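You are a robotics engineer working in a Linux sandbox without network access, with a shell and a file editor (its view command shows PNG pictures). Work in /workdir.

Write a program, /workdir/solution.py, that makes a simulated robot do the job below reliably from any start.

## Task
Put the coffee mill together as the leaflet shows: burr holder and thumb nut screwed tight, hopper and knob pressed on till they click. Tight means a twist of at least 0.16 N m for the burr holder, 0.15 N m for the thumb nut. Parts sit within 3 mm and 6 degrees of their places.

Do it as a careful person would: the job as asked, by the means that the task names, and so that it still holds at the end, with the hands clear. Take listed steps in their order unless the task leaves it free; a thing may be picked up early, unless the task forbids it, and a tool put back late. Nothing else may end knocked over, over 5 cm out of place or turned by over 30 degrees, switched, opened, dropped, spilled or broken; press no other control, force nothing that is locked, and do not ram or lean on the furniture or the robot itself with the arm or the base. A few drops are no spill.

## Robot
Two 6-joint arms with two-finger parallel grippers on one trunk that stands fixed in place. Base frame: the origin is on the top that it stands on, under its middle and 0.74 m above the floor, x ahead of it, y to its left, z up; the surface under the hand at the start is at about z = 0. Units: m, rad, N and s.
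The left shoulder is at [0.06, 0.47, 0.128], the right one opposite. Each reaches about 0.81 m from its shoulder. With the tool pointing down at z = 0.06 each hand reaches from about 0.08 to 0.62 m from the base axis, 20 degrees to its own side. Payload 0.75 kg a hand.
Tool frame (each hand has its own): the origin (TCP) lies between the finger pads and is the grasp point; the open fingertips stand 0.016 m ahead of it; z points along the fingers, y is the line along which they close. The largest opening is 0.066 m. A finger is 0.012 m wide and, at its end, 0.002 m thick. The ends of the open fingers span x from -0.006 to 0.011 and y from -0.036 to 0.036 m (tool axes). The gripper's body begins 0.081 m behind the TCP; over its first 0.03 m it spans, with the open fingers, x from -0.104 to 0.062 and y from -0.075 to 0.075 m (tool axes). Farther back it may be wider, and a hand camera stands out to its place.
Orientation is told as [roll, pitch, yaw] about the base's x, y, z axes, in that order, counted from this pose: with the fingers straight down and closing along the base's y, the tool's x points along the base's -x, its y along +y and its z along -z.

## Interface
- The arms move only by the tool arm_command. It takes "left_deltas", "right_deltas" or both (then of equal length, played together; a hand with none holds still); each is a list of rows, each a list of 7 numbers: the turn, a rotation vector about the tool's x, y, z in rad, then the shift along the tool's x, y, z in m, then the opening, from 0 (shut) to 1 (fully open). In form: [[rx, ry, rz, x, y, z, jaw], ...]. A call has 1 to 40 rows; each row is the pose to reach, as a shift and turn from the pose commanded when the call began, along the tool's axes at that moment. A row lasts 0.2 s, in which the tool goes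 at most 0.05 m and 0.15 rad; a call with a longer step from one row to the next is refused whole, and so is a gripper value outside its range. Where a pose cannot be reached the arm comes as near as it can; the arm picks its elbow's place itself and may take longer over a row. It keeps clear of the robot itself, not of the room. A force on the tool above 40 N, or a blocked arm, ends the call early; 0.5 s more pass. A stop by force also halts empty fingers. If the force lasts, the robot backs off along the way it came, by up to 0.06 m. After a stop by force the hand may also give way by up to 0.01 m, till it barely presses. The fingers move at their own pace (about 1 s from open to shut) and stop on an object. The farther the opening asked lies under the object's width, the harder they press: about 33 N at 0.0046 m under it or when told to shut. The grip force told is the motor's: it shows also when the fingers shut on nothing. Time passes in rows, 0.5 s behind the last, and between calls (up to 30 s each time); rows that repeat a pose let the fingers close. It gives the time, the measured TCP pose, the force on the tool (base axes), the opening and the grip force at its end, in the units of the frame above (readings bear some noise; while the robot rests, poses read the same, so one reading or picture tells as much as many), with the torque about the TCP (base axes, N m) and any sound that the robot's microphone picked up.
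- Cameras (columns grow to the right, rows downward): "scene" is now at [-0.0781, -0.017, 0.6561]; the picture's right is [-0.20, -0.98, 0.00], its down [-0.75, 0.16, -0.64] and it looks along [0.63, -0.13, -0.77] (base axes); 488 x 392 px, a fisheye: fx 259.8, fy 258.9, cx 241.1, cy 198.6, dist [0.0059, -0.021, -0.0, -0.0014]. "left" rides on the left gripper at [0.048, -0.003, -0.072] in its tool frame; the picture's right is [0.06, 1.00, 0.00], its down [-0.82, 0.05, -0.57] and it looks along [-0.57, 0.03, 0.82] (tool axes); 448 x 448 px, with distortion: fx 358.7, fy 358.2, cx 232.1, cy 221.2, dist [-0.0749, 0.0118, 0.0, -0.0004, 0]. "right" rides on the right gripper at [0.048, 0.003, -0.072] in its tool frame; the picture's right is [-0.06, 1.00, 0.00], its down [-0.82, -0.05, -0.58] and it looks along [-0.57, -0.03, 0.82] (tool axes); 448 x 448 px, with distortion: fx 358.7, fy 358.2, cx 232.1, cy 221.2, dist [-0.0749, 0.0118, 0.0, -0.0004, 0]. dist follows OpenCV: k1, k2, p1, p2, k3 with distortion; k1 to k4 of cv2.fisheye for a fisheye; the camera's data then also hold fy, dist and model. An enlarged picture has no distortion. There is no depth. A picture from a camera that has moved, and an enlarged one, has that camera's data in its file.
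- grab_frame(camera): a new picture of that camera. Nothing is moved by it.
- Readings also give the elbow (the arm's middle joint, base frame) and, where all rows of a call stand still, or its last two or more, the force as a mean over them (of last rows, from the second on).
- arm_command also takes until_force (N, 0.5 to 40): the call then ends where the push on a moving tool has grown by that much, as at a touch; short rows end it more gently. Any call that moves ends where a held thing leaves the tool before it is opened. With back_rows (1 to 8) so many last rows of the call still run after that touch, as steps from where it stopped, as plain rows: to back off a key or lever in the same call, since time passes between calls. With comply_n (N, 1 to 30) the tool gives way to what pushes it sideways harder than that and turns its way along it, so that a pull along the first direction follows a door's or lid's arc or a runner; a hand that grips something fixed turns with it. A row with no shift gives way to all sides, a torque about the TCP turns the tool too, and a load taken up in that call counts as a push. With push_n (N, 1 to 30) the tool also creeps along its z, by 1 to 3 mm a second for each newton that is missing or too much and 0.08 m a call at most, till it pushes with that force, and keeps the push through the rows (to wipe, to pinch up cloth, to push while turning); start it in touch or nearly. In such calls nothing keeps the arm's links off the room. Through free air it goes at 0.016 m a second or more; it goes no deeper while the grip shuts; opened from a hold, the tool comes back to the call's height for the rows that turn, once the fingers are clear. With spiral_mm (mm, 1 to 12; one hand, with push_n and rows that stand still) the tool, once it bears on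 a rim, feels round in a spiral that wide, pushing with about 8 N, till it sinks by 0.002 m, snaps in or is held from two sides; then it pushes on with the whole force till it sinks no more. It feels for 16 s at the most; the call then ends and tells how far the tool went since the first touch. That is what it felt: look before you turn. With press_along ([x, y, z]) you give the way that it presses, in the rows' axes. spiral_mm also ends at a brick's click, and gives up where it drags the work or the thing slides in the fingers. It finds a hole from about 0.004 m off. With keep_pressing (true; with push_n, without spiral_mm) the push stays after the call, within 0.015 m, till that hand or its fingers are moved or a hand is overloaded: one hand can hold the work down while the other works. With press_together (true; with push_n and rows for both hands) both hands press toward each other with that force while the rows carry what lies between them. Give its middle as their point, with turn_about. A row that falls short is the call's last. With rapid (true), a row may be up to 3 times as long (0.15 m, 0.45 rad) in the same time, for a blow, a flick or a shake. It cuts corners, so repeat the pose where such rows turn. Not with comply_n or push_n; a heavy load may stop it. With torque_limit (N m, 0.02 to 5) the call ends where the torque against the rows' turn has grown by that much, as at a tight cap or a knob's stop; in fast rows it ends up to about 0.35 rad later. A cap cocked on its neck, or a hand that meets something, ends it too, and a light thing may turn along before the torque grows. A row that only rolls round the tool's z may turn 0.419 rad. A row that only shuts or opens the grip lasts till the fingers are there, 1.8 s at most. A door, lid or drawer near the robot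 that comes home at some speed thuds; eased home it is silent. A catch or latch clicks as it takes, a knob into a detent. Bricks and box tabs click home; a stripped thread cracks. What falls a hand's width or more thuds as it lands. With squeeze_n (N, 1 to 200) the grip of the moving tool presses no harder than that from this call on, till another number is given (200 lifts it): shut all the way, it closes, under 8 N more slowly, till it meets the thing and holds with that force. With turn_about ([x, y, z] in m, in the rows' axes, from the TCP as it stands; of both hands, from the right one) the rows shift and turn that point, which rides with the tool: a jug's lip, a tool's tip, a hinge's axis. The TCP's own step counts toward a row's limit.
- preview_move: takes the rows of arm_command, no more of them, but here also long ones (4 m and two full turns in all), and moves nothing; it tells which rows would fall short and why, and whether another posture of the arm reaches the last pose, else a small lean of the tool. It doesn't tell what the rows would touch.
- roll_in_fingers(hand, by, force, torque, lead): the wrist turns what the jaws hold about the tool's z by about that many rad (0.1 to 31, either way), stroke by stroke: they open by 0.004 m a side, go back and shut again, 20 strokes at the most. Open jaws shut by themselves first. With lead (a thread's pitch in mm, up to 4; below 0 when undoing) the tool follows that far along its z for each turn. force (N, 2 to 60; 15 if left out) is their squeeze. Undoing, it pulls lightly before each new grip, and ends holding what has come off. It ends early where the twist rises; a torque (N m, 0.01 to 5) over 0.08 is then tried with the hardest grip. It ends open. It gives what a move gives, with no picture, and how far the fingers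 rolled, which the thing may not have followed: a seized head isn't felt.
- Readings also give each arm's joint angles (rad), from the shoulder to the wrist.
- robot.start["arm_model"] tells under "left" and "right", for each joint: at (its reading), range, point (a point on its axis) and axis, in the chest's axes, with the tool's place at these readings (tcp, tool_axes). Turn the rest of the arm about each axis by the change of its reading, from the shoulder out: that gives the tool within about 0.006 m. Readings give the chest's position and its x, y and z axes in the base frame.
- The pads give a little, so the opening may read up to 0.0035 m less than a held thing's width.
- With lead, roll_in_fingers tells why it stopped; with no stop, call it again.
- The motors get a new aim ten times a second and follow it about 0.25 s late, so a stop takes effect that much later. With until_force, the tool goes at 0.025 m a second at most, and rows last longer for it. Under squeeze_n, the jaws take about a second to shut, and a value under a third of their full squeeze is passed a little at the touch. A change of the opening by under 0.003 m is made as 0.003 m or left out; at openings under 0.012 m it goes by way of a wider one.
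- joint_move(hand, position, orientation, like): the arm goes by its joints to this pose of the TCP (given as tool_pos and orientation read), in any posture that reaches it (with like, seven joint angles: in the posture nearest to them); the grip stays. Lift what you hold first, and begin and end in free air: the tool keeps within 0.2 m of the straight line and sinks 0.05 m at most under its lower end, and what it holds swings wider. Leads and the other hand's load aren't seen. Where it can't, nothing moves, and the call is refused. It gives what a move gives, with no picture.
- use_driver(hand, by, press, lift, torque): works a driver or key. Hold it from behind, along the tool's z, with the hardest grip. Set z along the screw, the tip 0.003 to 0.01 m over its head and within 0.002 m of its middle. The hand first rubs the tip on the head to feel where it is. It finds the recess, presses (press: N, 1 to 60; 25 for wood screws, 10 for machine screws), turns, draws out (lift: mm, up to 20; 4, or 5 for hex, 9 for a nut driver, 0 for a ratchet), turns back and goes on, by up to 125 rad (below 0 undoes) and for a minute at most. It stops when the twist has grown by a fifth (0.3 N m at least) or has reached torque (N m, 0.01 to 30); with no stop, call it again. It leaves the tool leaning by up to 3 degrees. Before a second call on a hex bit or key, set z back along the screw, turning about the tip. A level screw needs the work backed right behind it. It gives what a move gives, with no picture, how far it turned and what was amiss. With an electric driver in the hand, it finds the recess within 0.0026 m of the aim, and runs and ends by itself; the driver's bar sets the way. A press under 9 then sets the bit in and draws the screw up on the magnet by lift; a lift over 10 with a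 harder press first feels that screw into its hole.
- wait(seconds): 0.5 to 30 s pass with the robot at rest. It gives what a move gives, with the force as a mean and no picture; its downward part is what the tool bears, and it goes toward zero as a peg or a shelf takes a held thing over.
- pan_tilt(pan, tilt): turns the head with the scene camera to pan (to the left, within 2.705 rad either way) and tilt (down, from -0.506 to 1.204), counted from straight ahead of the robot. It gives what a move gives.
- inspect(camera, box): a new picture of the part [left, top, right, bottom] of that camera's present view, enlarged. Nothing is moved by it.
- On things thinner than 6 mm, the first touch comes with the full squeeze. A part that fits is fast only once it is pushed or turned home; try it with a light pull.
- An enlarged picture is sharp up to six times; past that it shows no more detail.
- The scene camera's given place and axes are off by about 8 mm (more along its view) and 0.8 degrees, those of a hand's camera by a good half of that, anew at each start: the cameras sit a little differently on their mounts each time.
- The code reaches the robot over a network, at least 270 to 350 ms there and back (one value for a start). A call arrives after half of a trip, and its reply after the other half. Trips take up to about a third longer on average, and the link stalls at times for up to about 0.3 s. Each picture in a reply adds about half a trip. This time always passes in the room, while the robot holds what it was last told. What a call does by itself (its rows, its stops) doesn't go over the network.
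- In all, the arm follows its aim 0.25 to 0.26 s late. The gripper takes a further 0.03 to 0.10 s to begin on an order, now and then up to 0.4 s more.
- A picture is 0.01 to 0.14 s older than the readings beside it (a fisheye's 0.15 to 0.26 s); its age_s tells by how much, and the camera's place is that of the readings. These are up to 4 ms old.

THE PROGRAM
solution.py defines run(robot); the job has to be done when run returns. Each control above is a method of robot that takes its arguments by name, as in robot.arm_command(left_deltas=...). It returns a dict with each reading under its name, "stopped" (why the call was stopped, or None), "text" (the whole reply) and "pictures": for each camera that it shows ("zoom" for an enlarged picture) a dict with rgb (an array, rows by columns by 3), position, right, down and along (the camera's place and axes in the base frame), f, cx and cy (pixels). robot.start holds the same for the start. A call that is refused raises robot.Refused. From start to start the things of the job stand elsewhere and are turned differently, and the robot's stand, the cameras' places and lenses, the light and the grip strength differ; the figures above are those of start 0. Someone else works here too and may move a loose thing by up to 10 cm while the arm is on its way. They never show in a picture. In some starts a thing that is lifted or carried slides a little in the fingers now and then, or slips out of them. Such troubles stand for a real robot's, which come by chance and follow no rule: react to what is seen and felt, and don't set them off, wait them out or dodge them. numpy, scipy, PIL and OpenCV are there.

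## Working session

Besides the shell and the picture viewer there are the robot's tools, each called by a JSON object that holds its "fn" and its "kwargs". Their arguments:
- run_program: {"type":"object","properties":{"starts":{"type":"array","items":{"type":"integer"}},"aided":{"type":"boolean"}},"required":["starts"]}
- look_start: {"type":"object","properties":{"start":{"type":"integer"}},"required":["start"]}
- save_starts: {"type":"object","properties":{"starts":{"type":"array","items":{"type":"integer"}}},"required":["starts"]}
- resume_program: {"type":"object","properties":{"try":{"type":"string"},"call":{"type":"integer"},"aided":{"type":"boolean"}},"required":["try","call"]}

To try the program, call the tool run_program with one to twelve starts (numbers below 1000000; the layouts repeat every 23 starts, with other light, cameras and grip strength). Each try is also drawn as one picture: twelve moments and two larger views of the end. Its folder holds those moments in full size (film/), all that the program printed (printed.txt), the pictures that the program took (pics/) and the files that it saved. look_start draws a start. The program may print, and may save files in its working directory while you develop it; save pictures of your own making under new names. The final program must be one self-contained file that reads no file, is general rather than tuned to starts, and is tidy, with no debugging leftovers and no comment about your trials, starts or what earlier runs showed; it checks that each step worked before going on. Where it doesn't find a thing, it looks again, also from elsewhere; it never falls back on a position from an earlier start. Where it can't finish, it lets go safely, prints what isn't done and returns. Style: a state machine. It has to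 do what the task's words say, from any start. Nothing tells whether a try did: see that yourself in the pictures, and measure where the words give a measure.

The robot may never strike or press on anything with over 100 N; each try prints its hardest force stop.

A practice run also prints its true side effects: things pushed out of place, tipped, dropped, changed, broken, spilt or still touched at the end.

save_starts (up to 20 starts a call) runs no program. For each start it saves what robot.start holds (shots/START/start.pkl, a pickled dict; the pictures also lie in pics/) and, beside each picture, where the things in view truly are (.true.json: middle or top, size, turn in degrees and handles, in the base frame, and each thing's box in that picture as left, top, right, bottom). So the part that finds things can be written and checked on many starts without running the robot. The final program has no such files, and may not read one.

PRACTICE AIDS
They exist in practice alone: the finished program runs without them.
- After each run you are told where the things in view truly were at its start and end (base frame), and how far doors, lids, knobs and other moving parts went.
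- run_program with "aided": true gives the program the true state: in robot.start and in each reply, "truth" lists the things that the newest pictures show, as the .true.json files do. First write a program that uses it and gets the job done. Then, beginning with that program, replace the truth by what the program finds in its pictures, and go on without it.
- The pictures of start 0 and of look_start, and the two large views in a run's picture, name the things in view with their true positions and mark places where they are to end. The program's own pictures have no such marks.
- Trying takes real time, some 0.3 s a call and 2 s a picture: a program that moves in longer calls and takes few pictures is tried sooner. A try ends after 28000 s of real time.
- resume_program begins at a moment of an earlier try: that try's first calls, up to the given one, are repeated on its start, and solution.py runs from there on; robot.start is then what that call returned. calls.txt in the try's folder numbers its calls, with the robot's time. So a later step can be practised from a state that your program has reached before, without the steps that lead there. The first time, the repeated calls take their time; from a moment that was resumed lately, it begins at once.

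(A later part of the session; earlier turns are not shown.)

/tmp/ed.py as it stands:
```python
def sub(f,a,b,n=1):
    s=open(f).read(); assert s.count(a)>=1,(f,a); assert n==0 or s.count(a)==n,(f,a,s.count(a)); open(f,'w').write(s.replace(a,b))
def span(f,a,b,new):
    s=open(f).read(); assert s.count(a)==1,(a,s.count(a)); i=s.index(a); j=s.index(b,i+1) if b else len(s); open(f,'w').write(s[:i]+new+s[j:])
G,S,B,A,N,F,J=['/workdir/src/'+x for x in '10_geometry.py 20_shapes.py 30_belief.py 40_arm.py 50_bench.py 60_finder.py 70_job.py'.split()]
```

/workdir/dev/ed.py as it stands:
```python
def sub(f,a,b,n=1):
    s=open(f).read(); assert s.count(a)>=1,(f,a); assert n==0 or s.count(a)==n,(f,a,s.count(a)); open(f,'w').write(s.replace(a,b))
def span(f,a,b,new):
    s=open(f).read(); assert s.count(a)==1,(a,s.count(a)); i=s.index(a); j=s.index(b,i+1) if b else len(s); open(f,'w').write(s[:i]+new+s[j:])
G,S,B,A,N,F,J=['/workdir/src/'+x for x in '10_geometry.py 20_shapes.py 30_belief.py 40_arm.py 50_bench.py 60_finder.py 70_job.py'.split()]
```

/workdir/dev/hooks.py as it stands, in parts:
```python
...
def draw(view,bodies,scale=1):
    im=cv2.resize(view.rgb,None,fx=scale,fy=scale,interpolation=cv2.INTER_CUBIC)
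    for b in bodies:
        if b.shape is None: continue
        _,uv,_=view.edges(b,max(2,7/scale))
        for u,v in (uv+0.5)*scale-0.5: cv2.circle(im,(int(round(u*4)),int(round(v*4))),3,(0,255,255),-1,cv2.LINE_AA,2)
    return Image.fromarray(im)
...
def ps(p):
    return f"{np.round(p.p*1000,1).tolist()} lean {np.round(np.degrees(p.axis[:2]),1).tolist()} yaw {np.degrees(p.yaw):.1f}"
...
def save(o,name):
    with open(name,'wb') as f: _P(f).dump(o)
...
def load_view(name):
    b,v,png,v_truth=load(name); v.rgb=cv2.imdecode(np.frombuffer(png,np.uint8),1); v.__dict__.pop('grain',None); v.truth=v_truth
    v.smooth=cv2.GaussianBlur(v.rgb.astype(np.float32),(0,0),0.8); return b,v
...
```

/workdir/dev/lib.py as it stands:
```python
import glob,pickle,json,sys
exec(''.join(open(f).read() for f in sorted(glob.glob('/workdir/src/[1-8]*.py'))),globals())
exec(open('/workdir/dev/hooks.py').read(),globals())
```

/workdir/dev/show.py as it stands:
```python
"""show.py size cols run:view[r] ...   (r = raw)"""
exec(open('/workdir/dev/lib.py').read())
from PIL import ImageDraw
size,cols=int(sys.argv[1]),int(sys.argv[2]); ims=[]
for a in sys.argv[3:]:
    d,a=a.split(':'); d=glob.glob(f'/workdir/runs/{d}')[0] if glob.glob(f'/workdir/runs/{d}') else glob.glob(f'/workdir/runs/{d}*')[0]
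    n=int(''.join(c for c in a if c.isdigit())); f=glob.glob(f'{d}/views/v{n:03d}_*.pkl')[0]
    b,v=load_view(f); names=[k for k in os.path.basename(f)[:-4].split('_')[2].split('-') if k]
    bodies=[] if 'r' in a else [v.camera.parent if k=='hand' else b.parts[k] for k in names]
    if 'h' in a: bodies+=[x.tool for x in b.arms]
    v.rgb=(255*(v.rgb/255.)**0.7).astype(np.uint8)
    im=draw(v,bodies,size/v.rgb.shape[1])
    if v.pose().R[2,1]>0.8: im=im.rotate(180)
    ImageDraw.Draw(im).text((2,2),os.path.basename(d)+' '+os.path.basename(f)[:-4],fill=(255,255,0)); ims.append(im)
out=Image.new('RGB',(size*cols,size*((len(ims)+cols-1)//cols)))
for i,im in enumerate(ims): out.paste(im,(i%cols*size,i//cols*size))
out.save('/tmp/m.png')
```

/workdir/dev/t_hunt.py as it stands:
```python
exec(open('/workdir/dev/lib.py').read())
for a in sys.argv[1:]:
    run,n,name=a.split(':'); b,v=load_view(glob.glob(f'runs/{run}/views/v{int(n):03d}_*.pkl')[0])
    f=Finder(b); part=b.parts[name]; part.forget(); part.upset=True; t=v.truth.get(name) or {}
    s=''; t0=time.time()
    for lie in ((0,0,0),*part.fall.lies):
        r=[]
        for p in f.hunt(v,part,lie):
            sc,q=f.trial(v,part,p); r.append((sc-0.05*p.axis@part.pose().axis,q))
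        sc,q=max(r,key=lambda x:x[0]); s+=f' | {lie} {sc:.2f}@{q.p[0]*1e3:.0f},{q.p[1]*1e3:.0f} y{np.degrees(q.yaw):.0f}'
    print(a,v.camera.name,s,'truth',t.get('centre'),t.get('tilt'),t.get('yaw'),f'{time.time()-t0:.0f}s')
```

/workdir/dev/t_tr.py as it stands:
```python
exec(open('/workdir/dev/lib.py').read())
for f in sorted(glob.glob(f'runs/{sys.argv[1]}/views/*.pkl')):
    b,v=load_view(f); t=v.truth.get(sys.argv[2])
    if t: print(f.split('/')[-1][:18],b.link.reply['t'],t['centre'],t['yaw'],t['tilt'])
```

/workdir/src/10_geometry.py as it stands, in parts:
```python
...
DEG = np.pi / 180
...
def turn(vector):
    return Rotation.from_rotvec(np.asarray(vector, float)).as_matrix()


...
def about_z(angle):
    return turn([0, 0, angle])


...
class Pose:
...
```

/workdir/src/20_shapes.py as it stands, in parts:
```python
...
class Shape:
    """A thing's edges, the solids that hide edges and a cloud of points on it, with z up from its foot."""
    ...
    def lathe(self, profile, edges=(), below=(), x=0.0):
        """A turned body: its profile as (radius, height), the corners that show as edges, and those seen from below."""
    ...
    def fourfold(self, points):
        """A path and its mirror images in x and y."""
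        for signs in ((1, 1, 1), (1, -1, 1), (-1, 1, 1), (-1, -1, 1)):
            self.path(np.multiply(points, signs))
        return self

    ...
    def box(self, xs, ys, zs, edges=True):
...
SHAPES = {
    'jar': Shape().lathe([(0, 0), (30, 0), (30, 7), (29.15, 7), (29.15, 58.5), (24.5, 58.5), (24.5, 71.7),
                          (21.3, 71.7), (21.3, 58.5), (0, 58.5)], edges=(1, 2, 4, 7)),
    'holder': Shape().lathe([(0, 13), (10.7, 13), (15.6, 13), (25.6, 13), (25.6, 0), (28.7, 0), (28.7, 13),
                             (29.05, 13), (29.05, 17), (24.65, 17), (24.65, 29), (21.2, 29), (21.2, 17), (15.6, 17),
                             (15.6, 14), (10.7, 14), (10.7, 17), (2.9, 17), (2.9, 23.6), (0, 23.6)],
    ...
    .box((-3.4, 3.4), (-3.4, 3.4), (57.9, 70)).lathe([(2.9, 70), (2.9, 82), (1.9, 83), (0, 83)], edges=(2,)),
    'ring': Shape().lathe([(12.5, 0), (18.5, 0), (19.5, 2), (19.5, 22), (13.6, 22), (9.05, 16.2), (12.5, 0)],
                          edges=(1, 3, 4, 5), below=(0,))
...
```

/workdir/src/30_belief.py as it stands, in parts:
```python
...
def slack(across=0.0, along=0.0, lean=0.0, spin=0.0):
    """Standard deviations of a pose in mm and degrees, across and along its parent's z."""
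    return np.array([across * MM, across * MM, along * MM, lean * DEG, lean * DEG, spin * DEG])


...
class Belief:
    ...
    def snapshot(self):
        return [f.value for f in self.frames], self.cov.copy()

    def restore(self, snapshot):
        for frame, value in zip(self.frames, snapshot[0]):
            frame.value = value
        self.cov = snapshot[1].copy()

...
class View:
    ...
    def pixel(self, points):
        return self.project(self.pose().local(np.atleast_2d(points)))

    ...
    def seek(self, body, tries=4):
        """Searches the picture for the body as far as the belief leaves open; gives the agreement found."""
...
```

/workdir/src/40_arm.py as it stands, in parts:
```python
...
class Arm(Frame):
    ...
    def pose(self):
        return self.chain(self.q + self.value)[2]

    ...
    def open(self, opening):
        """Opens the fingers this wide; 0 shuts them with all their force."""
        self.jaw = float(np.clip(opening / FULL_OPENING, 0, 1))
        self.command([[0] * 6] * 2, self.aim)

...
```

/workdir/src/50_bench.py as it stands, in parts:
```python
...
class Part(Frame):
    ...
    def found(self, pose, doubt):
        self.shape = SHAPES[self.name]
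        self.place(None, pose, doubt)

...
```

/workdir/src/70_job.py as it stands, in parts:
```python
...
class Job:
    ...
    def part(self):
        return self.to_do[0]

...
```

```bash
cd /workdir; grep -n "RESULT\|XREAL\|TROUBLE" runs/036_start0/log.txt | head -40; grep -n "RESULT\|XREAL\|TROUBLE" runs/036_start1/log.txt | head -40; python3 dev/t_tr.py 036_start0 holder | tail -50;  python3 dev/t_tr.py 036_start1 ring | tail -60
```

```text
46:[ 51  136.8] TROUBLE the holder had fallen over
50:[ 53  141.3] RESULT holder True [100. 232.  15.] lean 0 truth [104. 230.  15.] 0
61:[ 73  200.0] TROUBLE the holder had fallen over
65:[ 76  211.0] RESULT holder False [ 97. 227.  30.] lean 90 truth [114. 217.  30.] 90
78:[ 87  222.2] RESULT holder True [113. 219.  29.] lean 91 truth [114. 217.  30.] 90
90:[108  306.0] TROUBLE the holder had fallen over
94:[111  317.6] RESULT holder True [ 95. 223.  15.] lean 179 truth [100. 221.  15.] 180
95:[111  317.6] XREAL holder
97:[111  317.6] RESULT holder False [ 95. 223.  15.] lean 179 truth [100. 221.  15.] 180
112:[122  329.8] RESULT holder True [ 97. 223.  15.] lean 179 truth [100. 221.  15.] 180
126:[136  401.6] RESULT holder True [152. 188.  15.] lean 179 truth [157. 186.  15.] 180
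130:[144  424.0] TROUBLE the holder had fallen over
132:[144  424.0] RESULT holder True [102. 232.  15.] lean 179 truth [106. 231.  44.] 179
138:[148  439.1] TROUBLE the holder is not under the left hand
142:[150  443.2] RESULT holder False [100. 232.  15.] lean 179 truth [106. 230.  15.] 180
158:[162  453.2] RESULT holder True [103. 232.  15.] lean 179 truth [106. 230.  15.] 180
165:[167  507.8] TROUBLE the holder is not under the left hand
169:[169  512.0] RESULT holder False [101. 232.  15.] lean 179 truth [106. 230.  15.] 180
185:[181  522.0] RESULT holder True [103. 232.  15.] lean 179 truth [106. 230.  15.] 180
192:[186  576.0] TROUBLE the holder is not under the left hand
196:[188  580.1] RESULT holder False [100. 232.  15.] lean 179 truth [106. 230.  15.] 180
212:[200  590.1] RESULT holder True [103. 232.  15.] lean 179 truth [106. 230.  15.] 180
219:[205  644.1] TROUBLE the holder is not under the left hand
223:[207  648.5] RESULT holder False [101. 232.  15.] lean 179 truth [106. 230.  15.] 180
239:[219  658.7] RESULT holder True [103. 232.  15.] lean 179 truth [106. 230.  15.] 180
246:[224  713.6] TROUBLE the holder is not under the left hand
250:[226  717.8] RESULT holder False [101. 232.  15.] lean 179 truth [106. 230.  15.] 180
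266:[238  728.0] RESULT holder True [103. 232.  15.] lean 179 truth [106. 230.  15.] 180
273:[243  783.0] TROUBLE the holder is not under the left hand
287:[265  841.8] TROUBLE the jar had fallen over
291:[267  847.4] RESULT jar True [ 102. -166.   36.] lean 0 truth [ 109. -168.   36.] 0
302:[282  891.6] XTROUBLE the right arm did not get there: stopped in row 4 (right hand): the force on the tool passed its limit at 41 N (the readings are from after the stop); the commanded pose is now the measured one
315:[299  910.2] RESULT jar True [  68. -190.   36.] lean 0 truth [  71. -192.   36.] 0
326:[317  990.5] TROUBLE the jar had fallen over
330:[319  997.9] RESULT jar True [ 100. -173.   30.] lean 90 truth [ 106. -172.   30.] 91
341:[337 1049.7] TROUBLE the jar had fallen over
345:[339 1057.1] RESULT jar True [  95. -172.   36.] lean 180 truth [ 100. -174.   36.] 180
346:[339 1057.1] XREAL jar
348:[339 1057.1] RESULT jar False [  95. -172.   36.] lean 180 truth [ 100. -174.   36.] 180
364:[351 1069.7] RESULT jar True [  97. -173.   36.] lean 180 truth [ 100. -174.   36.] 180
46:[ 50  128.6] TROUBLE the ring had fallen over
50:[ 52  134.0] RESULT ring True [ 98. 229.  11.] lean 0 truth [101. 228.  11.] 0
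62:[ 73  183.7] TROUBLE the ring had fallen over
66:[ 75  191.7] RESULT ring False [103. 235.  24.] lean 88 truth [114. 235.  20.] 90
79:[ 86  201.8] RESULT ring True [111. 230.  19.] lean 90 truth [114. 235.  20.] 90
90:[104  281.3] TROUBLE the ring had fallen over
94:[106  288.8] RESULT ring False [103. 236.  10.] lean 178 truth [105. 238.  42.] 179
107:[117  299.2] RESULT ring True [103. 235.  11.] lean 0 truth [105. 238.  42.] 179
111:[121  345.0] XTROUBLE the ring is not under the left hand
124:[134  357.1] RESULT ring True [103. 235.  11.] lean 0 truth [105. 238.  42.] 179
128:[138  402.8] XTROUBLE the ring is not under the left hand
130:[141  414.9] XREAL ring
132:[141  414.9] RESULT ring False [103. 235.  11.] lean 0 truth [105. 238.  42.] 179
146:[151  414.9] RESULT ring True [103. 235.  11.] lean 0 truth [105. 238.  42.] 179
152:[154  460.5] TROUBLE not in its place any more: ring
168:[166  475.9] RESULT ring True [103. 235.  11.] lean 0 truth [105. 238.  42.] 179
174:[169  519.8] TROUBLE not in its place any more: ring
190:[181  533.9] RESULT ring True [103. 235.  11.] lean 0 truth [105. 238.  42.] 179
196:[184  577.9] TROUBLE not in its place any more: ring
212:[196  591.2] RESULT ring True [103. 235.  11.] lean 0 truth [105. 238.  42.] 179
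218:[199  635.2] TROUBLE not in its place any more: ring
234:[211  648.8] RESULT ring True [103. 235.  11.] lean 0 truth [105. 238.  42.] 179
240:[214  693.7] TROUBLE not in its place any more: ring
256:[226  708.6] RESULT ring True [103. 235.  11.] lean 0 truth [105. 238.  42.] 179
262:[229  752.6] TROUBLE not in its place any more: ring
278:[241  766.5] RESULT ring True [103. 235.  11.] lean 0 truth [105. 238.  42.] 179
284:[244  810.9] TROUBLE not in its place any more: ring
298:[262  864.3] TROUBLE the hopper had fallen over
302:[265  872.3] RESULT hopper True [  98. -226.   25.] lean 0 truth [ 378. -518.   29.] 0
313:[283  920.5] TROUBLE the hopper had fallen over
317:[285  928.5] RESULT hopper True [ 102. -221.   29.] lean 89 truth [ 378. -518.   29.] 0
328:[302  977.6] TROUBLE the hopper had fallen over
332:[304  985.5] RESULT hopper True [  97. -224.   25.] lean 180 truth [ 378. -518.   29.] 0
333:[304  985.5] XREAL hopper
335:[304  985.5] RESULT hopper False [  97. -224.   25.] lean 180 truth [ 378. -518.   29.] 0
350:[315 1000.3] RESULT hopper True [  96. -223.   25.] lean 179 truth [ 378. -518.   29.] 0
362:[324 1059.5] RESULT hopper True [  98. -224.   25.] lean 179 truth [ 378. -518.   29.] 0
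366:[333 1087.7] TROUBLE the hopper had fallen over
368:[333 1087.7] RESULT hopper True [  95. -223.   29.] lean 91 truth [ 378. -518.   29.] 0
379:[345 1118.3] RESULT hopper True [  98. -224.   28.] lean 91 truth [ 378. -518.   29.] 0
v134_r_jar.pkl 863.0 [0.106, 0.23, 0.015] -45.0 180
v135_r_jar.pkl 866.9 [0.106, 0.23, 0.015] -45.0 180
v136_r_jar.pkl 872.6 [0.106, 0.23, 0.015] -45.0 180
v137_r_jar.pkl 883.8 [0.106, 0.23, 0.015] -45.0 180
v138_s_jar-holder- 910.2 [0.106, 0.23, 0.015] -45.0 180
v139_s_jar-holder- 910.2 [0.106, 0.23, 0.015] -45.0 180
v140_s_jar-holder- 910.2 [0.106, 0.23, 0.015] -45.0 180
v141_s_jar-holder- 910.2 [0.106, 0.23, 0.015] -45.0 180
v142_s_jar-holder- 910.2 [0.106, 0.23, 0.015] -45.0 180
v143_s_jar-holder- 910.2 [0.106, 0.23, 0.015] -45.0 180
v144_s_jar-holder- 910.2 [0.106, 0.23, 0.015] -45.0 180
v145_s_jar-holder- 910.2 [0.106, 0.23, 0.015] -45.0 180
v146_s_jar-holder- 910.2 [0.106, 0.23, 0.015] -45.0 180
v147_s_jar-holder- 910.2 [0.106, 0.23, 0.015] -45.0 180
v148_r_jar.pkl 954.2 [0.106, 0.23, 0.015] -45.0 180
v149_r_jar.pkl 957.0 [0.106, 0.23, 0.015] -45.0 180
v150_r_jar.pkl 961.1 [0.106, 0.23, 0.015] -45.0 180
v151_r_jar.pkl 966.0 [0.106, 0.23, 0.015] -45.0 180
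v152_r_jar.pkl 977.7 [0.106, 0.23, 0.015] -45.0 180
v153_r_jar-holder- 997.9 [0.106, 0.23, 0.015] -45.0 180
v154_r_jar.pkl 1010.4 [0.106, 0.23, 0.015] -45.0 180
v155_r_jar.pkl 1013.4 [0.106, 0.23, 0.015] -45.0 180
v156_r_jar.pkl 1017.5 [0.106, 0.23, 0.015] -45.0 180
v157_r_jar.pkl 1024.3 [0.106, 0.23, 0.015] -45.0 180
v158_r_jar.pkl 1036.9 [0.106, 0.23, 0.015] -45.0 180
v159_r_jar-holder- 1057.1 [0.106, 0.23, 0.015] -45.0 180
v160_s_jar-holder- 1069.7 [0.106, 0.23, 0.015] -45.0 180
v161_s_jar-holder- 1069.7 [0.106, 0.23, 0.015] -45.0 180
v162_s_jar-holder- 1069.7 [0.106, 0.23, 0.015] -45.0 180
v163_s_jar-holder- 1069.7 [0.106, 0.23, 0.015] -45.0 180
v164_s_jar-holder- 1069.7 [0.106, 0.23, 0.015] -45.0 180
v165_s_jar-holder- 1069.7 [0.106, 0.23, 0.015] -45.0 180
v166_s_jar-holder- 1069.7 [0.106, 0.23, 0.015] -45.0 180
v167_s_jar-holder- 1069.7 [0.106, 0.23, 0.015] -45.0 180
v168_s_jar-holder- 1069.7 [0.106, 0.23, 0.015] -45.0 180
v169_s_jar-holder- 1069.7 [0.106, 0.23, 0.015] -45.0 180
v170_r_jar-holder- 1118.5 [0.106, 0.23, 0.015] -45.0 180
v171_r_jar.pkl 1127.7 [0.106, 0.23, 0.015] -45.0 180
v172_r_jar.pkl 1131.5 [0.106, 0.23, 0.015] -45.0 180
v173_r_jar.pkl 1139.3 [0.106, 0.23, 0.015] -45.0 180
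v174_r_jar.pkl 1151.6 [0.106, 0.23, 0.015] -45.0 180
v175_r_jar-holder- 1172.8 [0.106, 0.23, 0.015] -45.0 180
v176_r_jar.pkl 1179.8 [0.106, 0.23, 0.015] -45.0 180
v177_r_jar.pkl 1184.0 [0.106, 0.23, 0.015] -45.0 180
v178_r_jar.pkl 1187.3 [0.106, 0.23, 0.015] -45.0 180
v179_r_jar.pkl 1199.2 [0.106, 0.23, 0.015] -45.0 180
v180_r_jar-holder- 1219.6 [0.106, 0.23, 0.015] -45.0 180
v181_r_jar.pkl 1229.5 [0.106, 0.23, 0.015] -45.0 180
v182_r_jar.pkl 1232.6 [0.106, 0.23, 0.015] -45.0 180
v183_r_jar.pkl 1235.7 [0.106, 0.23, 0.015] -45.0 180
v132_s_jar-holder- 708.6 [0.105, 0.238, 0.042] 107.0 179
v133_s_jar-holder- 708.6 [0.105, 0.238, 0.042] 107.0 179
v134_s_jar-holder- 708.6 [0.105, 0.238, 0.042] 107.0 179
v135_s_jar-holder- 708.6 [0.105, 0.238, 0.042] 107.0 179
v136_s_jar-holder- 708.6 [0.105, 0.238, 0.042] 107.0 179
v137_s_jar-holder- 708.6 [0.105, 0.238, 0.042] 107.0 179
v138_l_jar-holder- 752.6 [0.105, 0.238, 0.042] 107.0 179
v139_s_jar-holder- 766.5 [0.105, 0.238, 0.042] 107.0 179
v140_s_jar-holder- 766.5 [0.105, 0.238, 0.042] 107.0 179
v141_s_jar-holder- 766.5 [0.105, 0.238, 0.042] 107.0 179
v142_s_jar-holder- 766.5 [0.105, 0.238, 0.042] 107.0 179
v143_s_jar-holder- 766.5 [0.105, 0.238, 0.042] 107.0 179
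v144_s_jar-holder- 766.5 [0.105, 0.238, 0.042] 107.0 179
v145_s_jar-holder- 766.5 [0.105, 0.238, 0.042] 107.0 179
v146_s_jar-holder- 766.5 [0.105, 0.238, 0.042] 107.0 179
v147_s_jar-holder- 766.5 [0.105, 0.238, 0.042] 107.0 179
v148_s_jar-holder- 766.5 [0.105, 0.238, 0.042] 107.0 179
v149_l_jar-holder- 810.9 [0.105, 0.238, 0.042] 107.0 179
v150_r_hopper.pkl 830.8 [0.105, 0.238, 0.042] 107.0 179
v151_r_hopper.pkl 833.5 [0.105, 0.238, 0.042] 107.0 179
v152_r_hopper.pkl 837.0 [0.105, 0.238, 0.042] 107.0 179
v153_r_hopper.pkl 839.6 [0.105, 0.238, 0.042] 107.0 179
v154_r_hopper.pkl 852.4 [0.105, 0.238, 0.042] 107.0 179
v155_r_jar-holder- 872.3 [0.105, 0.238, 0.042] 107.0 179
v156_r_hopper.pkl 884.0 [0.105, 0.238, 0.042] 107.0 179
v157_r_hopper.pkl 886.6 [0.105, 0.238, 0.042] 107.0 179
v158_r_hopper.pkl 890.1 [0.105, 0.238, 0.042] 107.0 179
v159_r_hopper.pkl 894.3 [0.105, 0.238, 0.042] 107.0 179
v160_r_hopper.pkl 907.9 [0.105, 0.238, 0.042] 107.0 179
v161_r_jar-holder- 928.5 [0.105, 0.238, 0.042] 107.0 179
v162_r_hopper.pkl 940.7 [0.105, 0.238, 0.042] 107.0 179
v163_r_hopper.pkl 943.4 [0.105, 0.238, 0.042] 107.0 179
v164_r_hopper.pkl 947.1 [0.105, 0.238, 0.042] 107.0 179
v165_r_hopper.pkl 950.2 [0.105, 0.238, 0.042] 107.0 179
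v166_r_hopper.pkl 964.8 [0.105, 0.238, 0.042] 107.0 179
v167_r_jar-holder- 985.5 [0.105, 0.238, 0.042] 107.0 179
v168_s_jar-holder- 1000.3 [0.105, 0.238, 0.042] 107.0 179
v169_s_jar-holder- 1000.3 [0.105, 0.238, 0.042] 107.0 179
v170_s_jar-holder- 1000.3 [0.105, 0.238, 0.042] 107.0 179
v171_s_jar-holder- 1000.3 [0.105, 0.238, 0.042] 107.0 179
v172_s_jar-holder- 1000.3 [0.105, 0.238, 0.042] 107.0 179
v173_s_jar-holder- 1000.3 [0.105, 0.238, 0.042] 107.0 179
v174_s_jar-holder- 1000.3 [0.105, 0.238, 0.042] 107.0 179
v175_s_jar-holder- 1000.3 [0.105, 0.238, 0.042] 107.0 179
v176_s_jar-holder- 1000.3 [0.105, 0.238, 0.042] 107.0 179
v177_s_jar-holder- 1000.3 [0.105, 0.238, 0.042] 107.0 179
v178_r_jar-holder- 1044.7 [0.105, 0.238, 0.042] 107.0 179
v179_r_hopper.pkl 1053.0 [0.105, 0.238, 0.042] 107.0 179
v180_r_hopper.pkl 1056.9 [0.105, 0.238, 0.042] 107.0 179
v181_r_hopper.pkl 1059.5 [0.105, 0.238, 0.042] 107.0 179
v182_r_hopper.pkl 1074.2 [0.105, 0.238, 0.042] 107.0 179
v183_r_jar-holder- 1099.3 [0.105, 0.238, 0.042] 107.0 179
v184_r_hopper.pkl 1106.9 [0.105, 0.238, 0.042] 107.0 179
v185_r_hopper.pkl 1110.8 [0.105, 0.238, 0.042] 107.0 179
v186_r_hopper.pkl 1118.3 [0.105, 0.238, 0.042] 107.0 179
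v187_r_hopper.pkl 1133.0 [0.105, 0.238, 0.042] 107.0 179
v188_r_jar-holder- 1154.6 [0.105, 0.238, 0.042] 107.0 179
v189_r_hopper.pkl 1162.0 [0.105, 0.238, 0.042] 107.0 179
v190_r_hopper.pkl 1165.4 [0.105, 0.238, 0.042] 107.0 179
v191_r_hopper.pkl 1169.1 [0.105, 0.238, 0.042] 107.0 179
```

```bash
cd /workdir; ls runs/036_start1/views | sed -n 20,90p | tr '\n' ' '; echo; ls runs/036_start0/views | sed -n 20,100p | tr '\n' ' '; python3 dev/show.py 448 3 036_start1:32r 036_start1:46r 036_start1:47r 036_start1:58r 036_start1:72r 036_start1:83r
```

```text
v020_l_ring.pkl v021_l_ring.pkl v022_l_ring.pkl v023_l_ring.pkl v024_l_ring.pkl v025_l_jar-holder-spindle-ring-hopper-crank-nut-knob.pkl v026_l_ring.pkl v027_l_ring.pkl v028_l_ring.pkl v029_l_ring.pkl v030_l_ring.pkl v031_l_ring.pkl v032_l_jar-holder-spindle-ring-hopper-crank-nut-knob.pkl v033_s_jar-holder-spindle-ring-hopper-crank-nut-knob.pkl v034_s_jar-holder-spindle-ring-hopper-crank-nut-knob.pkl v035_s_jar-holder-spindle-ring-hopper-crank-nut-knob.pkl v036_s_jar-holder-spindle-ring-hopper-crank-nut-knob.pkl v037_s_jar-holder-spindle-ring-hopper-crank-nut-knob.pkl v038_s_jar-holder-spindle-ring-hopper-crank-nut-knob.pkl v039_s_jar-holder-spindle-ring-hopper-crank-nut-knob.pkl v040_s_jar-holder-spindle-ring-hopper-crank-nut-knob.pkl v041_s_jar-holder-spindle-ring-hopper-crank-nut-knob.pkl v042_s_jar-holder-spindle-ring-hopper-crank-nut-knob.pkl v043_l_ring.pkl v044_l_ring.pkl v045_l_ring.pkl v046_l_ring.pkl v047_l_ring.pkl v048_l_jar-holder-spindle-ring-hopper-crank-nut-knob.pkl v049_s_jar-holder-spindle-ring-hopper-crank-nut-knob.pkl v050_s_jar-holder-spindle-ring-hopper-crank-nut-knob.pkl v051_s_jar-holder-spindle-ring-hopper-crank-nut-knob.pkl v052_s_jar-holder-spindle-ring-hopper-crank-nut-knob.pkl v053_s_jar-holder-spindle-ring-hopper-crank-nut-knob.pkl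 v054_s_jar-holder-spindle-ring-hopper-crank-nut-knob.pkl v055_s_jar-holder-spindle-ring-hopper-crank-nut-knob.pkl v056_s_jar-holder-spindle-ring-hopper-crank-nut-knob.pkl v057_s_jar-holder-spindle-ring-hopper-crank-nut-knob.pkl v058_s_jar-holder-spindle-ring-hopper-crank-nut-knob.pkl v059_l_ring.pkl v060_l_ring.pkl v061_s_jar-holder-spindle-ring-hopper-crank-nut-knob.pkl v062_s_jar-holder-spindle-ring-hopper-crank-nut-knob.pkl v063_s_jar-holder-spindle-ring-hopper-crank-nut-knob.pkl v064_s_jar-holder-spindle-ring-hopper-crank-nut-knob.pkl v065_s_jar-holder-spindle-ring-hopper-crank-nut-knob.pkl v066_s_jar-holder-spindle-ring-hopper-crank-nut-knob.pkl v067_s_jar-holder-spindle-ring-hopper-crank-nut-knob.pkl v068_s_jar-holder-spindle-ring-hopper-crank-nut-knob.pkl v069_s_jar-holder-spindle-ring-hopper-crank-nut-knob.pkl v070_s_jar-holder-spindle-ring-hopper-crank-nut-knob.pkl v071_l_ring.pkl v072_l_ring.pkl v073_s_jar-holder-spindle-ring-hopper-crank-nut-knob.pkl v074_s_jar-holder-spindle-ring-hopper-crank-nut-knob.pkl v075_s_jar-holder-spindle-ring-hopper-crank-nut-knob.pkl v076_s_jar-holder-spindle-ring-hopper-crank-nut-knob.pkl v077_s_jar-holder-spindle-ring-hopper-crank-nut-knob.pkl v078_s_jar-holder-spindle-ring-hopper-crank-nut-knob.pkl v079_s_jar-holder-spindle-ring-hopper-crank-nut-knob.pkl v080_s_jar-holder-spindle-ring-hopper-crank-nut-knob.pkl v081_s_jar-holder-spindle-ring-hopper-crank-nut-knob.pkl v082_s_jar-holder-spindle-ring-hopper-crank-nut-knob.pkl v083_l_jar-holder-spindle-ring-hopper-crank-nut-knob.pkl v084_s_jar-holder-spindle-ring-hopper-crank-nut-knob.pkl v085_s_jar-holder-spindle-ring-hopper-crank-nut-knob.pkl v086_s_jar-holder-spindle-ring-hopper-crank-nut-knob.pkl v087_s_jar-holder-spindle-ring-hopper-crank-nut-knob.pkl v088_s_jar-holder-spindle-ring-hopper-crank-nut-knob.pkl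 v089_s_jar-holder-spindle-ring-hopper-crank-nut-knob.pkl v090_s_jar-holder-spindle-ring-hopper-crank-nut-knob.pkl 
v020_l_holder.pkl v021_l_holder.pkl v022_l_holder.pkl v023_l_holder.pkl v024_l_holder.pkl v025_l_jar-holder-spindle-ring-hopper-crank-nut-knob.pkl v026_l_holder.pkl v027_l_holder.pkl v028_l_holder.pkl v029_l_holder.pkl v030_l_holder.pkl v031_l_jar-holder-spindle-ring-hopper-crank-nut-knob.pkl v032_s_jar-holder-spindle-ring-hopper-crank-nut-knob.pkl v033_s_jar-holder-spindle-ring-hopper-crank-nut-knob.pkl v034_s_jar-holder-spindle-ring-hopper-crank-nut-knob.pkl v035_s_jar-holder-spindle-ring-hopper-crank-nut-knob.pkl v036_s_jar-holder-spindle-ring-hopper-crank-nut-knob.pkl v037_s_jar-holder-spindle-ring-hopper-crank-nut-knob.pkl v038_s_jar-holder-spindle-ring-hopper-crank-nut-knob.pkl v039_s_jar-holder-spindle-ring-hopper-crank-nut-knob.pkl v040_s_jar-holder-spindle-ring-hopper-crank-nut-knob.pkl v041_s_jar-holder-spindle-ring-hopper-crank-nut-knob.pkl v042_l_holder.pkl v043_l_holder.pkl v044_l_holder.pkl v045_l_holder.pkl v046_l_holder.pkl v047_l_holder.pkl v048_l_jar-holder-spindle-ring-hopper-crank-nut-knob.pkl v049_s_jar-holder-spindle-ring-hopper-crank-nut-knob.pkl v050_s_jar-holder-spindle-ring-hopper-crank-nut-knob.pkl v051_s_jar-holder-spindle-ring-hopper-crank-nut-knob.pkl v052_s_jar-holder-spindle-ring-hopper-crank-nut-knob.pkl v053_s_jar-holder-spindle-ring-hopper-crank-nut-knob.pkl v054_s_jar-holder-spindle-ring-hopper-crank-nut-knob.pkl v055_s_jar-holder-spindle-ring-hopper-crank-nut-knob.pkl v056_s_jar-holder-spindle-ring-hopper-crank-nut-knob.pkl v057_s_jar-holder-spindle-ring-hopper-crank-nut-knob.pkl v058_s_jar-holder-spindle-ring-hopper-crank-nut-knob.pkl v059_l_jar-holder-spindle-ring-hopper-crank-nut-knob.pkl v060_l_holder.pkl v061_l_holder.pkl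 v062_l_holder.pkl v063_l_holder.pkl v064_l_holder.pkl v065_l_jar-holder-spindle-ring-hopper-crank-nut-knob.pkl v066_l_holder.pkl v067_s_jar-holder-spindle-ring-hopper-crank-nut-knob.pkl v068_s_jar-holder-spindle-ring-hopper-crank-nut-knob.pkl v069_s_jar-holder-spindle-ring-hopper-crank-nut-knob.pkl v070_s_jar-holder-spindle-ring-hopper-crank-nut-knob.pkl v071_s_jar-holder-spindle-ring-hopper-crank-nut-knob.pkl v072_s_jar-holder-spindle-ring-hopper-crank-nut-knob.pkl v073_s_jar-holder-spindle-ring-hopper-crank-nut-knob.pkl v074_s_jar-holder-spindle-ring-hopper-crank-nut-knob.pkl v075_s_jar-holder-spindle-ring-hopper-crank-nut-knob.pkl v076_s_jar-holder-spindle-ring-hopper-crank-nut-knob.pkl v077_l_jar-holder-spindle-ring-hopper-crank-nut-knob.pkl v078_l_holder.pkl v079_s_jar-holder-spindle-ring-hopper-crank-nut-knob.pkl v080_s_jar-holder-spindle-ring-hopper-crank-nut-knob.pkl v081_s_jar-holder-spindle-ring-hopper-crank-nut-knob.pkl v082_s_jar-holder-spindle-ring-hopper-crank-nut-knob.pkl v083_s_jar-holder-spindle-ring-hopper-crank-nut-knob.pkl v084_s_jar-holder-spindle-ring-hopper-crank-nut-knob.pkl v085_s_jar-holder-spindle-ring-hopper-crank-nut-knob.pkl v086_s_jar-holder-spindle-ring-hopper-crank-nut-knob.pkl v087_s_jar-holder-spindle-ring-hopper-crank-nut-knob.pkl v088_s_jar-holder-spindle-ring-hopper-crank-nut-knob.pkl v089_l_jar-holder-spindle-ring-hopper-crank-nut-knob.pkl v090_l_holder.pkl v091_s_jar-holder-spindle-ring-hopper-crank-nut-knob.pkl v092_s_jar-holder-spindle-ring-hopper-crank-nut-knob.pkl v093_s_jar-holder-spindle-ring-hopper-crank-nut-knob.pkl v094_s_jar-holder-spindle-ring-hopper-crank-nut-knob.pkl v095_s_jar-holder-spindle-ring-hopper-crank-nut-knob.pkl v096_s_jar-holder-spindle-ring-hopper-crank-nut-knob.pkl v097_s_jar-holder-spindle-ring-hopper-crank-nut-knob.pkl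 v098_s_jar-holder-spindle-ring-hopper-crank-nut-knob.pkl v099_s_jar-holder-spindle-ring-hopper-crank-nut-knob.pkl v100_s_jar-holder-spindle-ring-hopper-crank-nut-knob.pkl 
```

View /tmp/m.png

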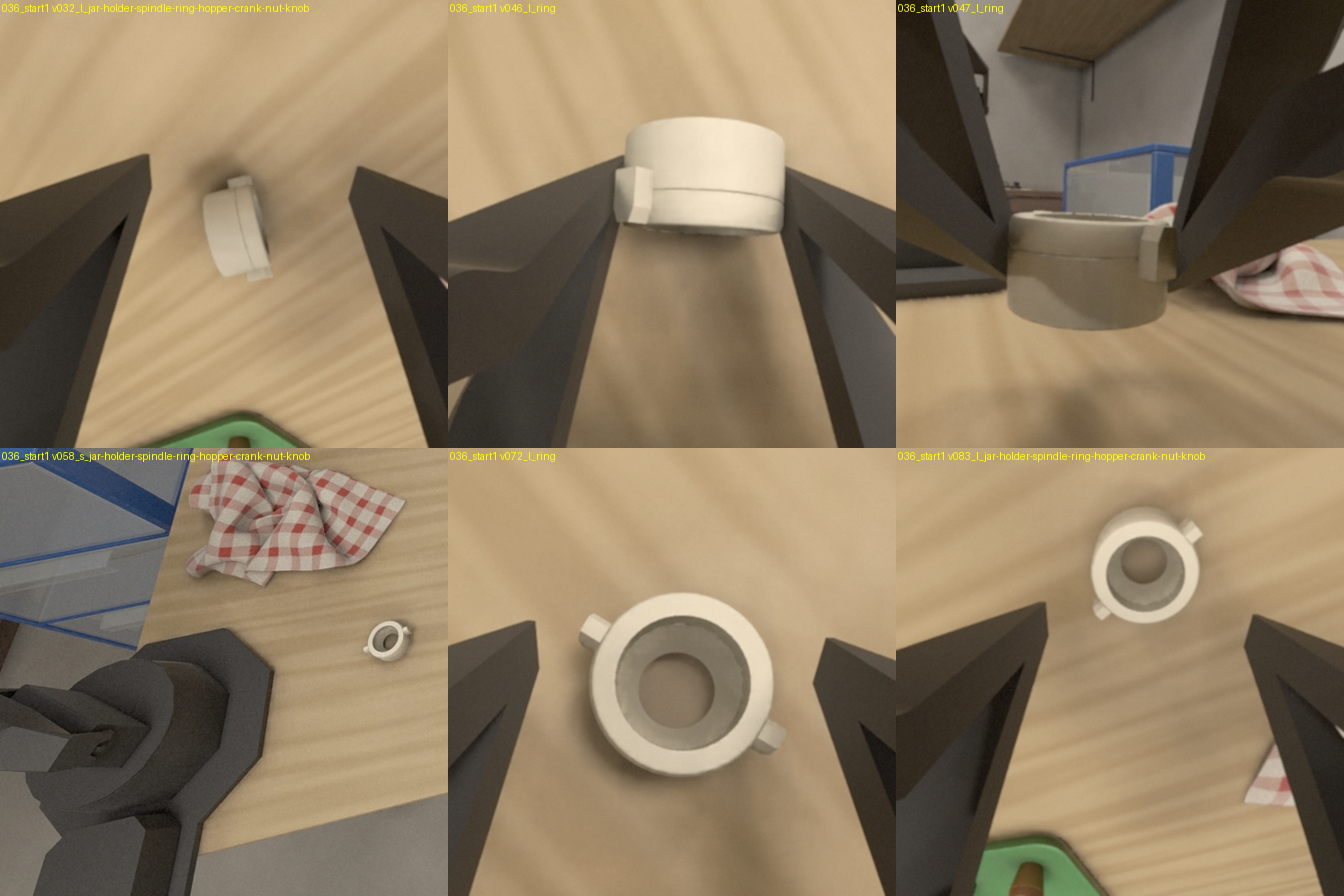

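```bash
cd /workdir; cat > /tmp/t_ring.py <<'E'
exec(open('/workdir/dev/lib.py').read())
def ring(rin,ro=18.5,ch=2,zl=11.1):
    return (Shape().lathe([(rin, 0), (ro, 0), (19.5, ch), (19.5, 22), (13.6, 22), (9.05, 16.2), (rin, 7), (rin, 0)],
                          edges=(1, 3, 4, 5), below=(0,))
    .fourfold([(19.2, 3.3, 11.1), (23.75, 3.3, 11.1), (23.75, 3.3, 3), (23.75, 1.75, 0), (23.75, 0, 0)])
    .fourfold([(23.75, 3.3, 11.1), (23.75, 0, 11.1)])
    .box((19, 23.75), (-3.3, 3.3), (3, 11.1), edges=False).box((-23.75, -19), (-3.3, 3.3), (3, 11.1), edges=False))
ims=[]
for n in (72,83,58):
  for rin,ro,ch in ((12.5,18.5,2),(13.6,18.5,2),(14.2,18.5,2),(13.6,19.2,.5),(14.2,19.2,.5),(14.6,19.2,.5)):
    b,v=load_view(glob.glob(f'runs/036_start1/views/v{n:03d}_*.pkl')[0])
    SHAPES['ring']=ring(rin,ro,ch); part=b.parts['ring']; best=[]
    st=b.belief.snapshot()
    for yaw in (107,73,17,-17):
        b.belief.restore(st)
        part.found(Pose(about_z(yaw*DEG)@turn([np.pi,0,0]),(0.103,0.236,0.022)),slack(5,1,1,8)); s=v.seek(part); best.append((s,b.belief.snapshot(),yaw))
    s,sn,yaw=max(best,key=lambda x:x[0]); b.belief.restore(sn)
    print(n,rin,ro,round(s,2),yaw,ps(part.pose()))
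    if (rin,ro) in ((14.2,19.2),(13.6,18.5)):
        im=draw(v,[part],3); c=v.pixel(part.pose().p)[0]*3; ims.append(im.crop((c[0]-350,c[1]-350,c[0]+350,c[1]+350)))
out=Image.new('RGB',(1400,1400))
for i,im in enumerate(ims[:4]): out.paste(im,(i%2*700,i//2*700))
out.save('/tmp/m.png')
E
python3 /tmp/t_ring.py
```

```text
72 12.5 18.5 0.74 107 [103.0, 237.2, 22.6] lean [-0.3, 0.3] yaw 106.2
72 13.6 18.5 0.68 107 [103.0, 237.2, 22.7] lean [-0.3, 0.3] yaw 106.1
72 14.2 18.5 0.72 17 [102.9, 237.1, 22.6] lean [-0.2, 0.3] yaw 25.1
72 13.6 19.2 0.59 107 [103.0, 237.4, 21.7] lean [0.4, -0.7] yaw 106.0
72 14.2 19.2 0.75 107 [102.8, 237.3, 21.8] lean [0.8, -0.2] yaw 106.0
72 14.6 19.2 0.67 107 [103.0, 237.4, 21.6] lean [-0.2, -0.7] yaw 107.4
83 12.5 18.5 0.67 107 [102.5, 237.3, 22.5] lean [0.9, -0.1] yaw 100.7
83 13.6 18.5 0.87 107 [102.3, 237.4, 22.6] lean [1.1, -0.3] yaw 105.7
83 14.2 18.5 0.77 107 [103.3, 237.0, 22.3] lean [-0.0, -0.1] yaw 105.8
83 13.6 19.2 0.63 73 [103.1, 236.9, 22.2] lean [0.0, -0.1] yaw 79.3
83 14.2 19.2 0.88 107 [103.7, 236.7, 22.0] lean [-0.4, 0.0] yaw 105.6
83 14.6 19.2 0.77 107 [103.7, 236.5, 21.9] lean [-0.3, 0.1] yaw 105.5
58 12.5 18.5 0.71 107 [103.7, 235.0, 22.0] lean [-0.1, 0.1] yaw 106.4
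58 13.6 18.5 0.87 107 [103.6, 235.0, 22.0] lean [0.1, 0.1] yaw 106.9
58 14.2 18.5 0.89 107 [103.7, 234.9, 22.0] lean [-0.0, 0.1] yaw 106.9
58 13.6 19.2 0.88 107 [103.5, 234.7, 22.0] lean [0.1, 0.1] yaw 107.3
58 14.2 19.2 0.89 107 [103.5, 234.8, 22.0] lean [0.0, 0.0] yaw 106.9
58 14.6 19.2 0.9 107 [103.5, 234.7, 22.0] lean [0.0, 0.0] yaw 106.9
```

View /tmp/m.png

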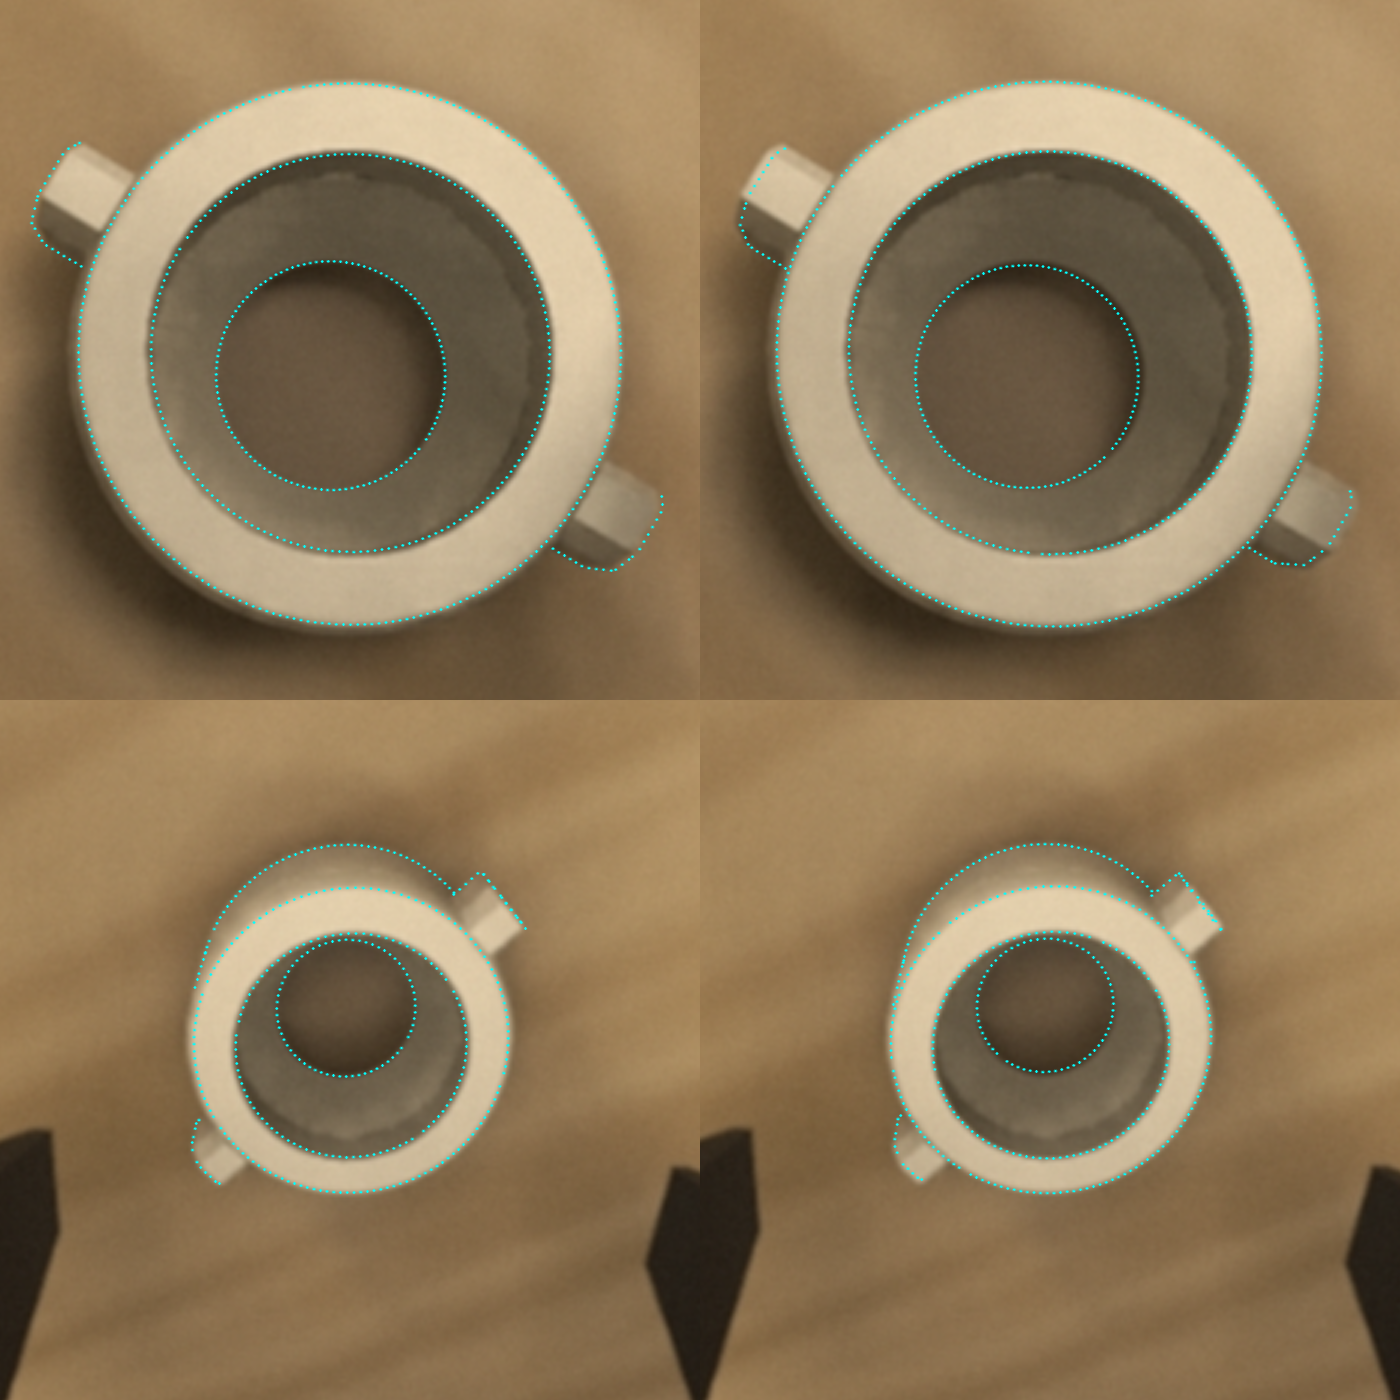

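```bash
cd /workdir; python3 - <<'E'
exec(open('dev/ed.py').read())
sub(S,"[(12.5, 0), (18.5, 0), (19.5, 2), (19.5, 22), (13.6, 22), (9.05, 16.2), (12.5, 0)]","[(13.8, 0), (18.5, 0), (19.5, 2), (19.5, 22), (13.6, 22), (9.05, 16.2), (13.8, 0)]")
E
python3 dev/t_hunt.py 036_start1:32:ring 036_start1:48:ring 036_start1:58:ring 036_start1:83:ring 036_start1:25:ring 036_start1:42:ring; python3 dev/show.py 660 2 036_start0:59r 036_start0:60r 036_start0:66r 036_start0:78r
```

```text
036_start1:32:ring left  | (0, 0, 0) 0.27@236,101 y120 | (90, 0, 0) 0.00@104,135 y112 | (180, 0, 0) 0.32@262,76 y48 truth [0.114, 0.235, 0.02] 90 149.0 11s
036_start1:48:ring left  | (0, 0, 0) 0.47@103,237 y24 | (90, 0, 0) 0.00@84,181 y112 | (180, 0, 0) 0.77@103,238 y106 truth [0.105, 0.238, 0.042] 179 107.0 10s
036_start1:58:ring scene  | (0, 0, 0) 0.70@103,235 y136 | (90, 0, 0) 0.59@200,560 y-114 | (180, 0, 0) 0.84@104,235 y135 truth [0.105, 0.238, 0.042] 179 107.0 7s
036_start1:83:ring left  | (0, 0, 0) 0.42@103,237 y128 | (90, 0, 0) 0.12@199,123 y-48 | (180, 0, 0) 0.58@103,237 y9 truth [0.105, 0.238, 0.042] 179 107.0 12s
036_start1:25:ring left  | (0, 0, 0) 0.85@98,229 y15 | (90, 0, 0) 0.04@95,190 y-72 | (180, 0, 0) 0.44@98,228 y89 truth [0.101, 0.228, 0.011] 0 -150.0 11s
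036_start1:42:ring scene  | (0, 0, 0) 0.47@185,537 y0 | (90, 0, 0) 0.61@171,549 y67 | (180, 0, 0) 0.48@112,230 y97 truth [0.114, 0.235, 0.02] 90 149.0 8s
```

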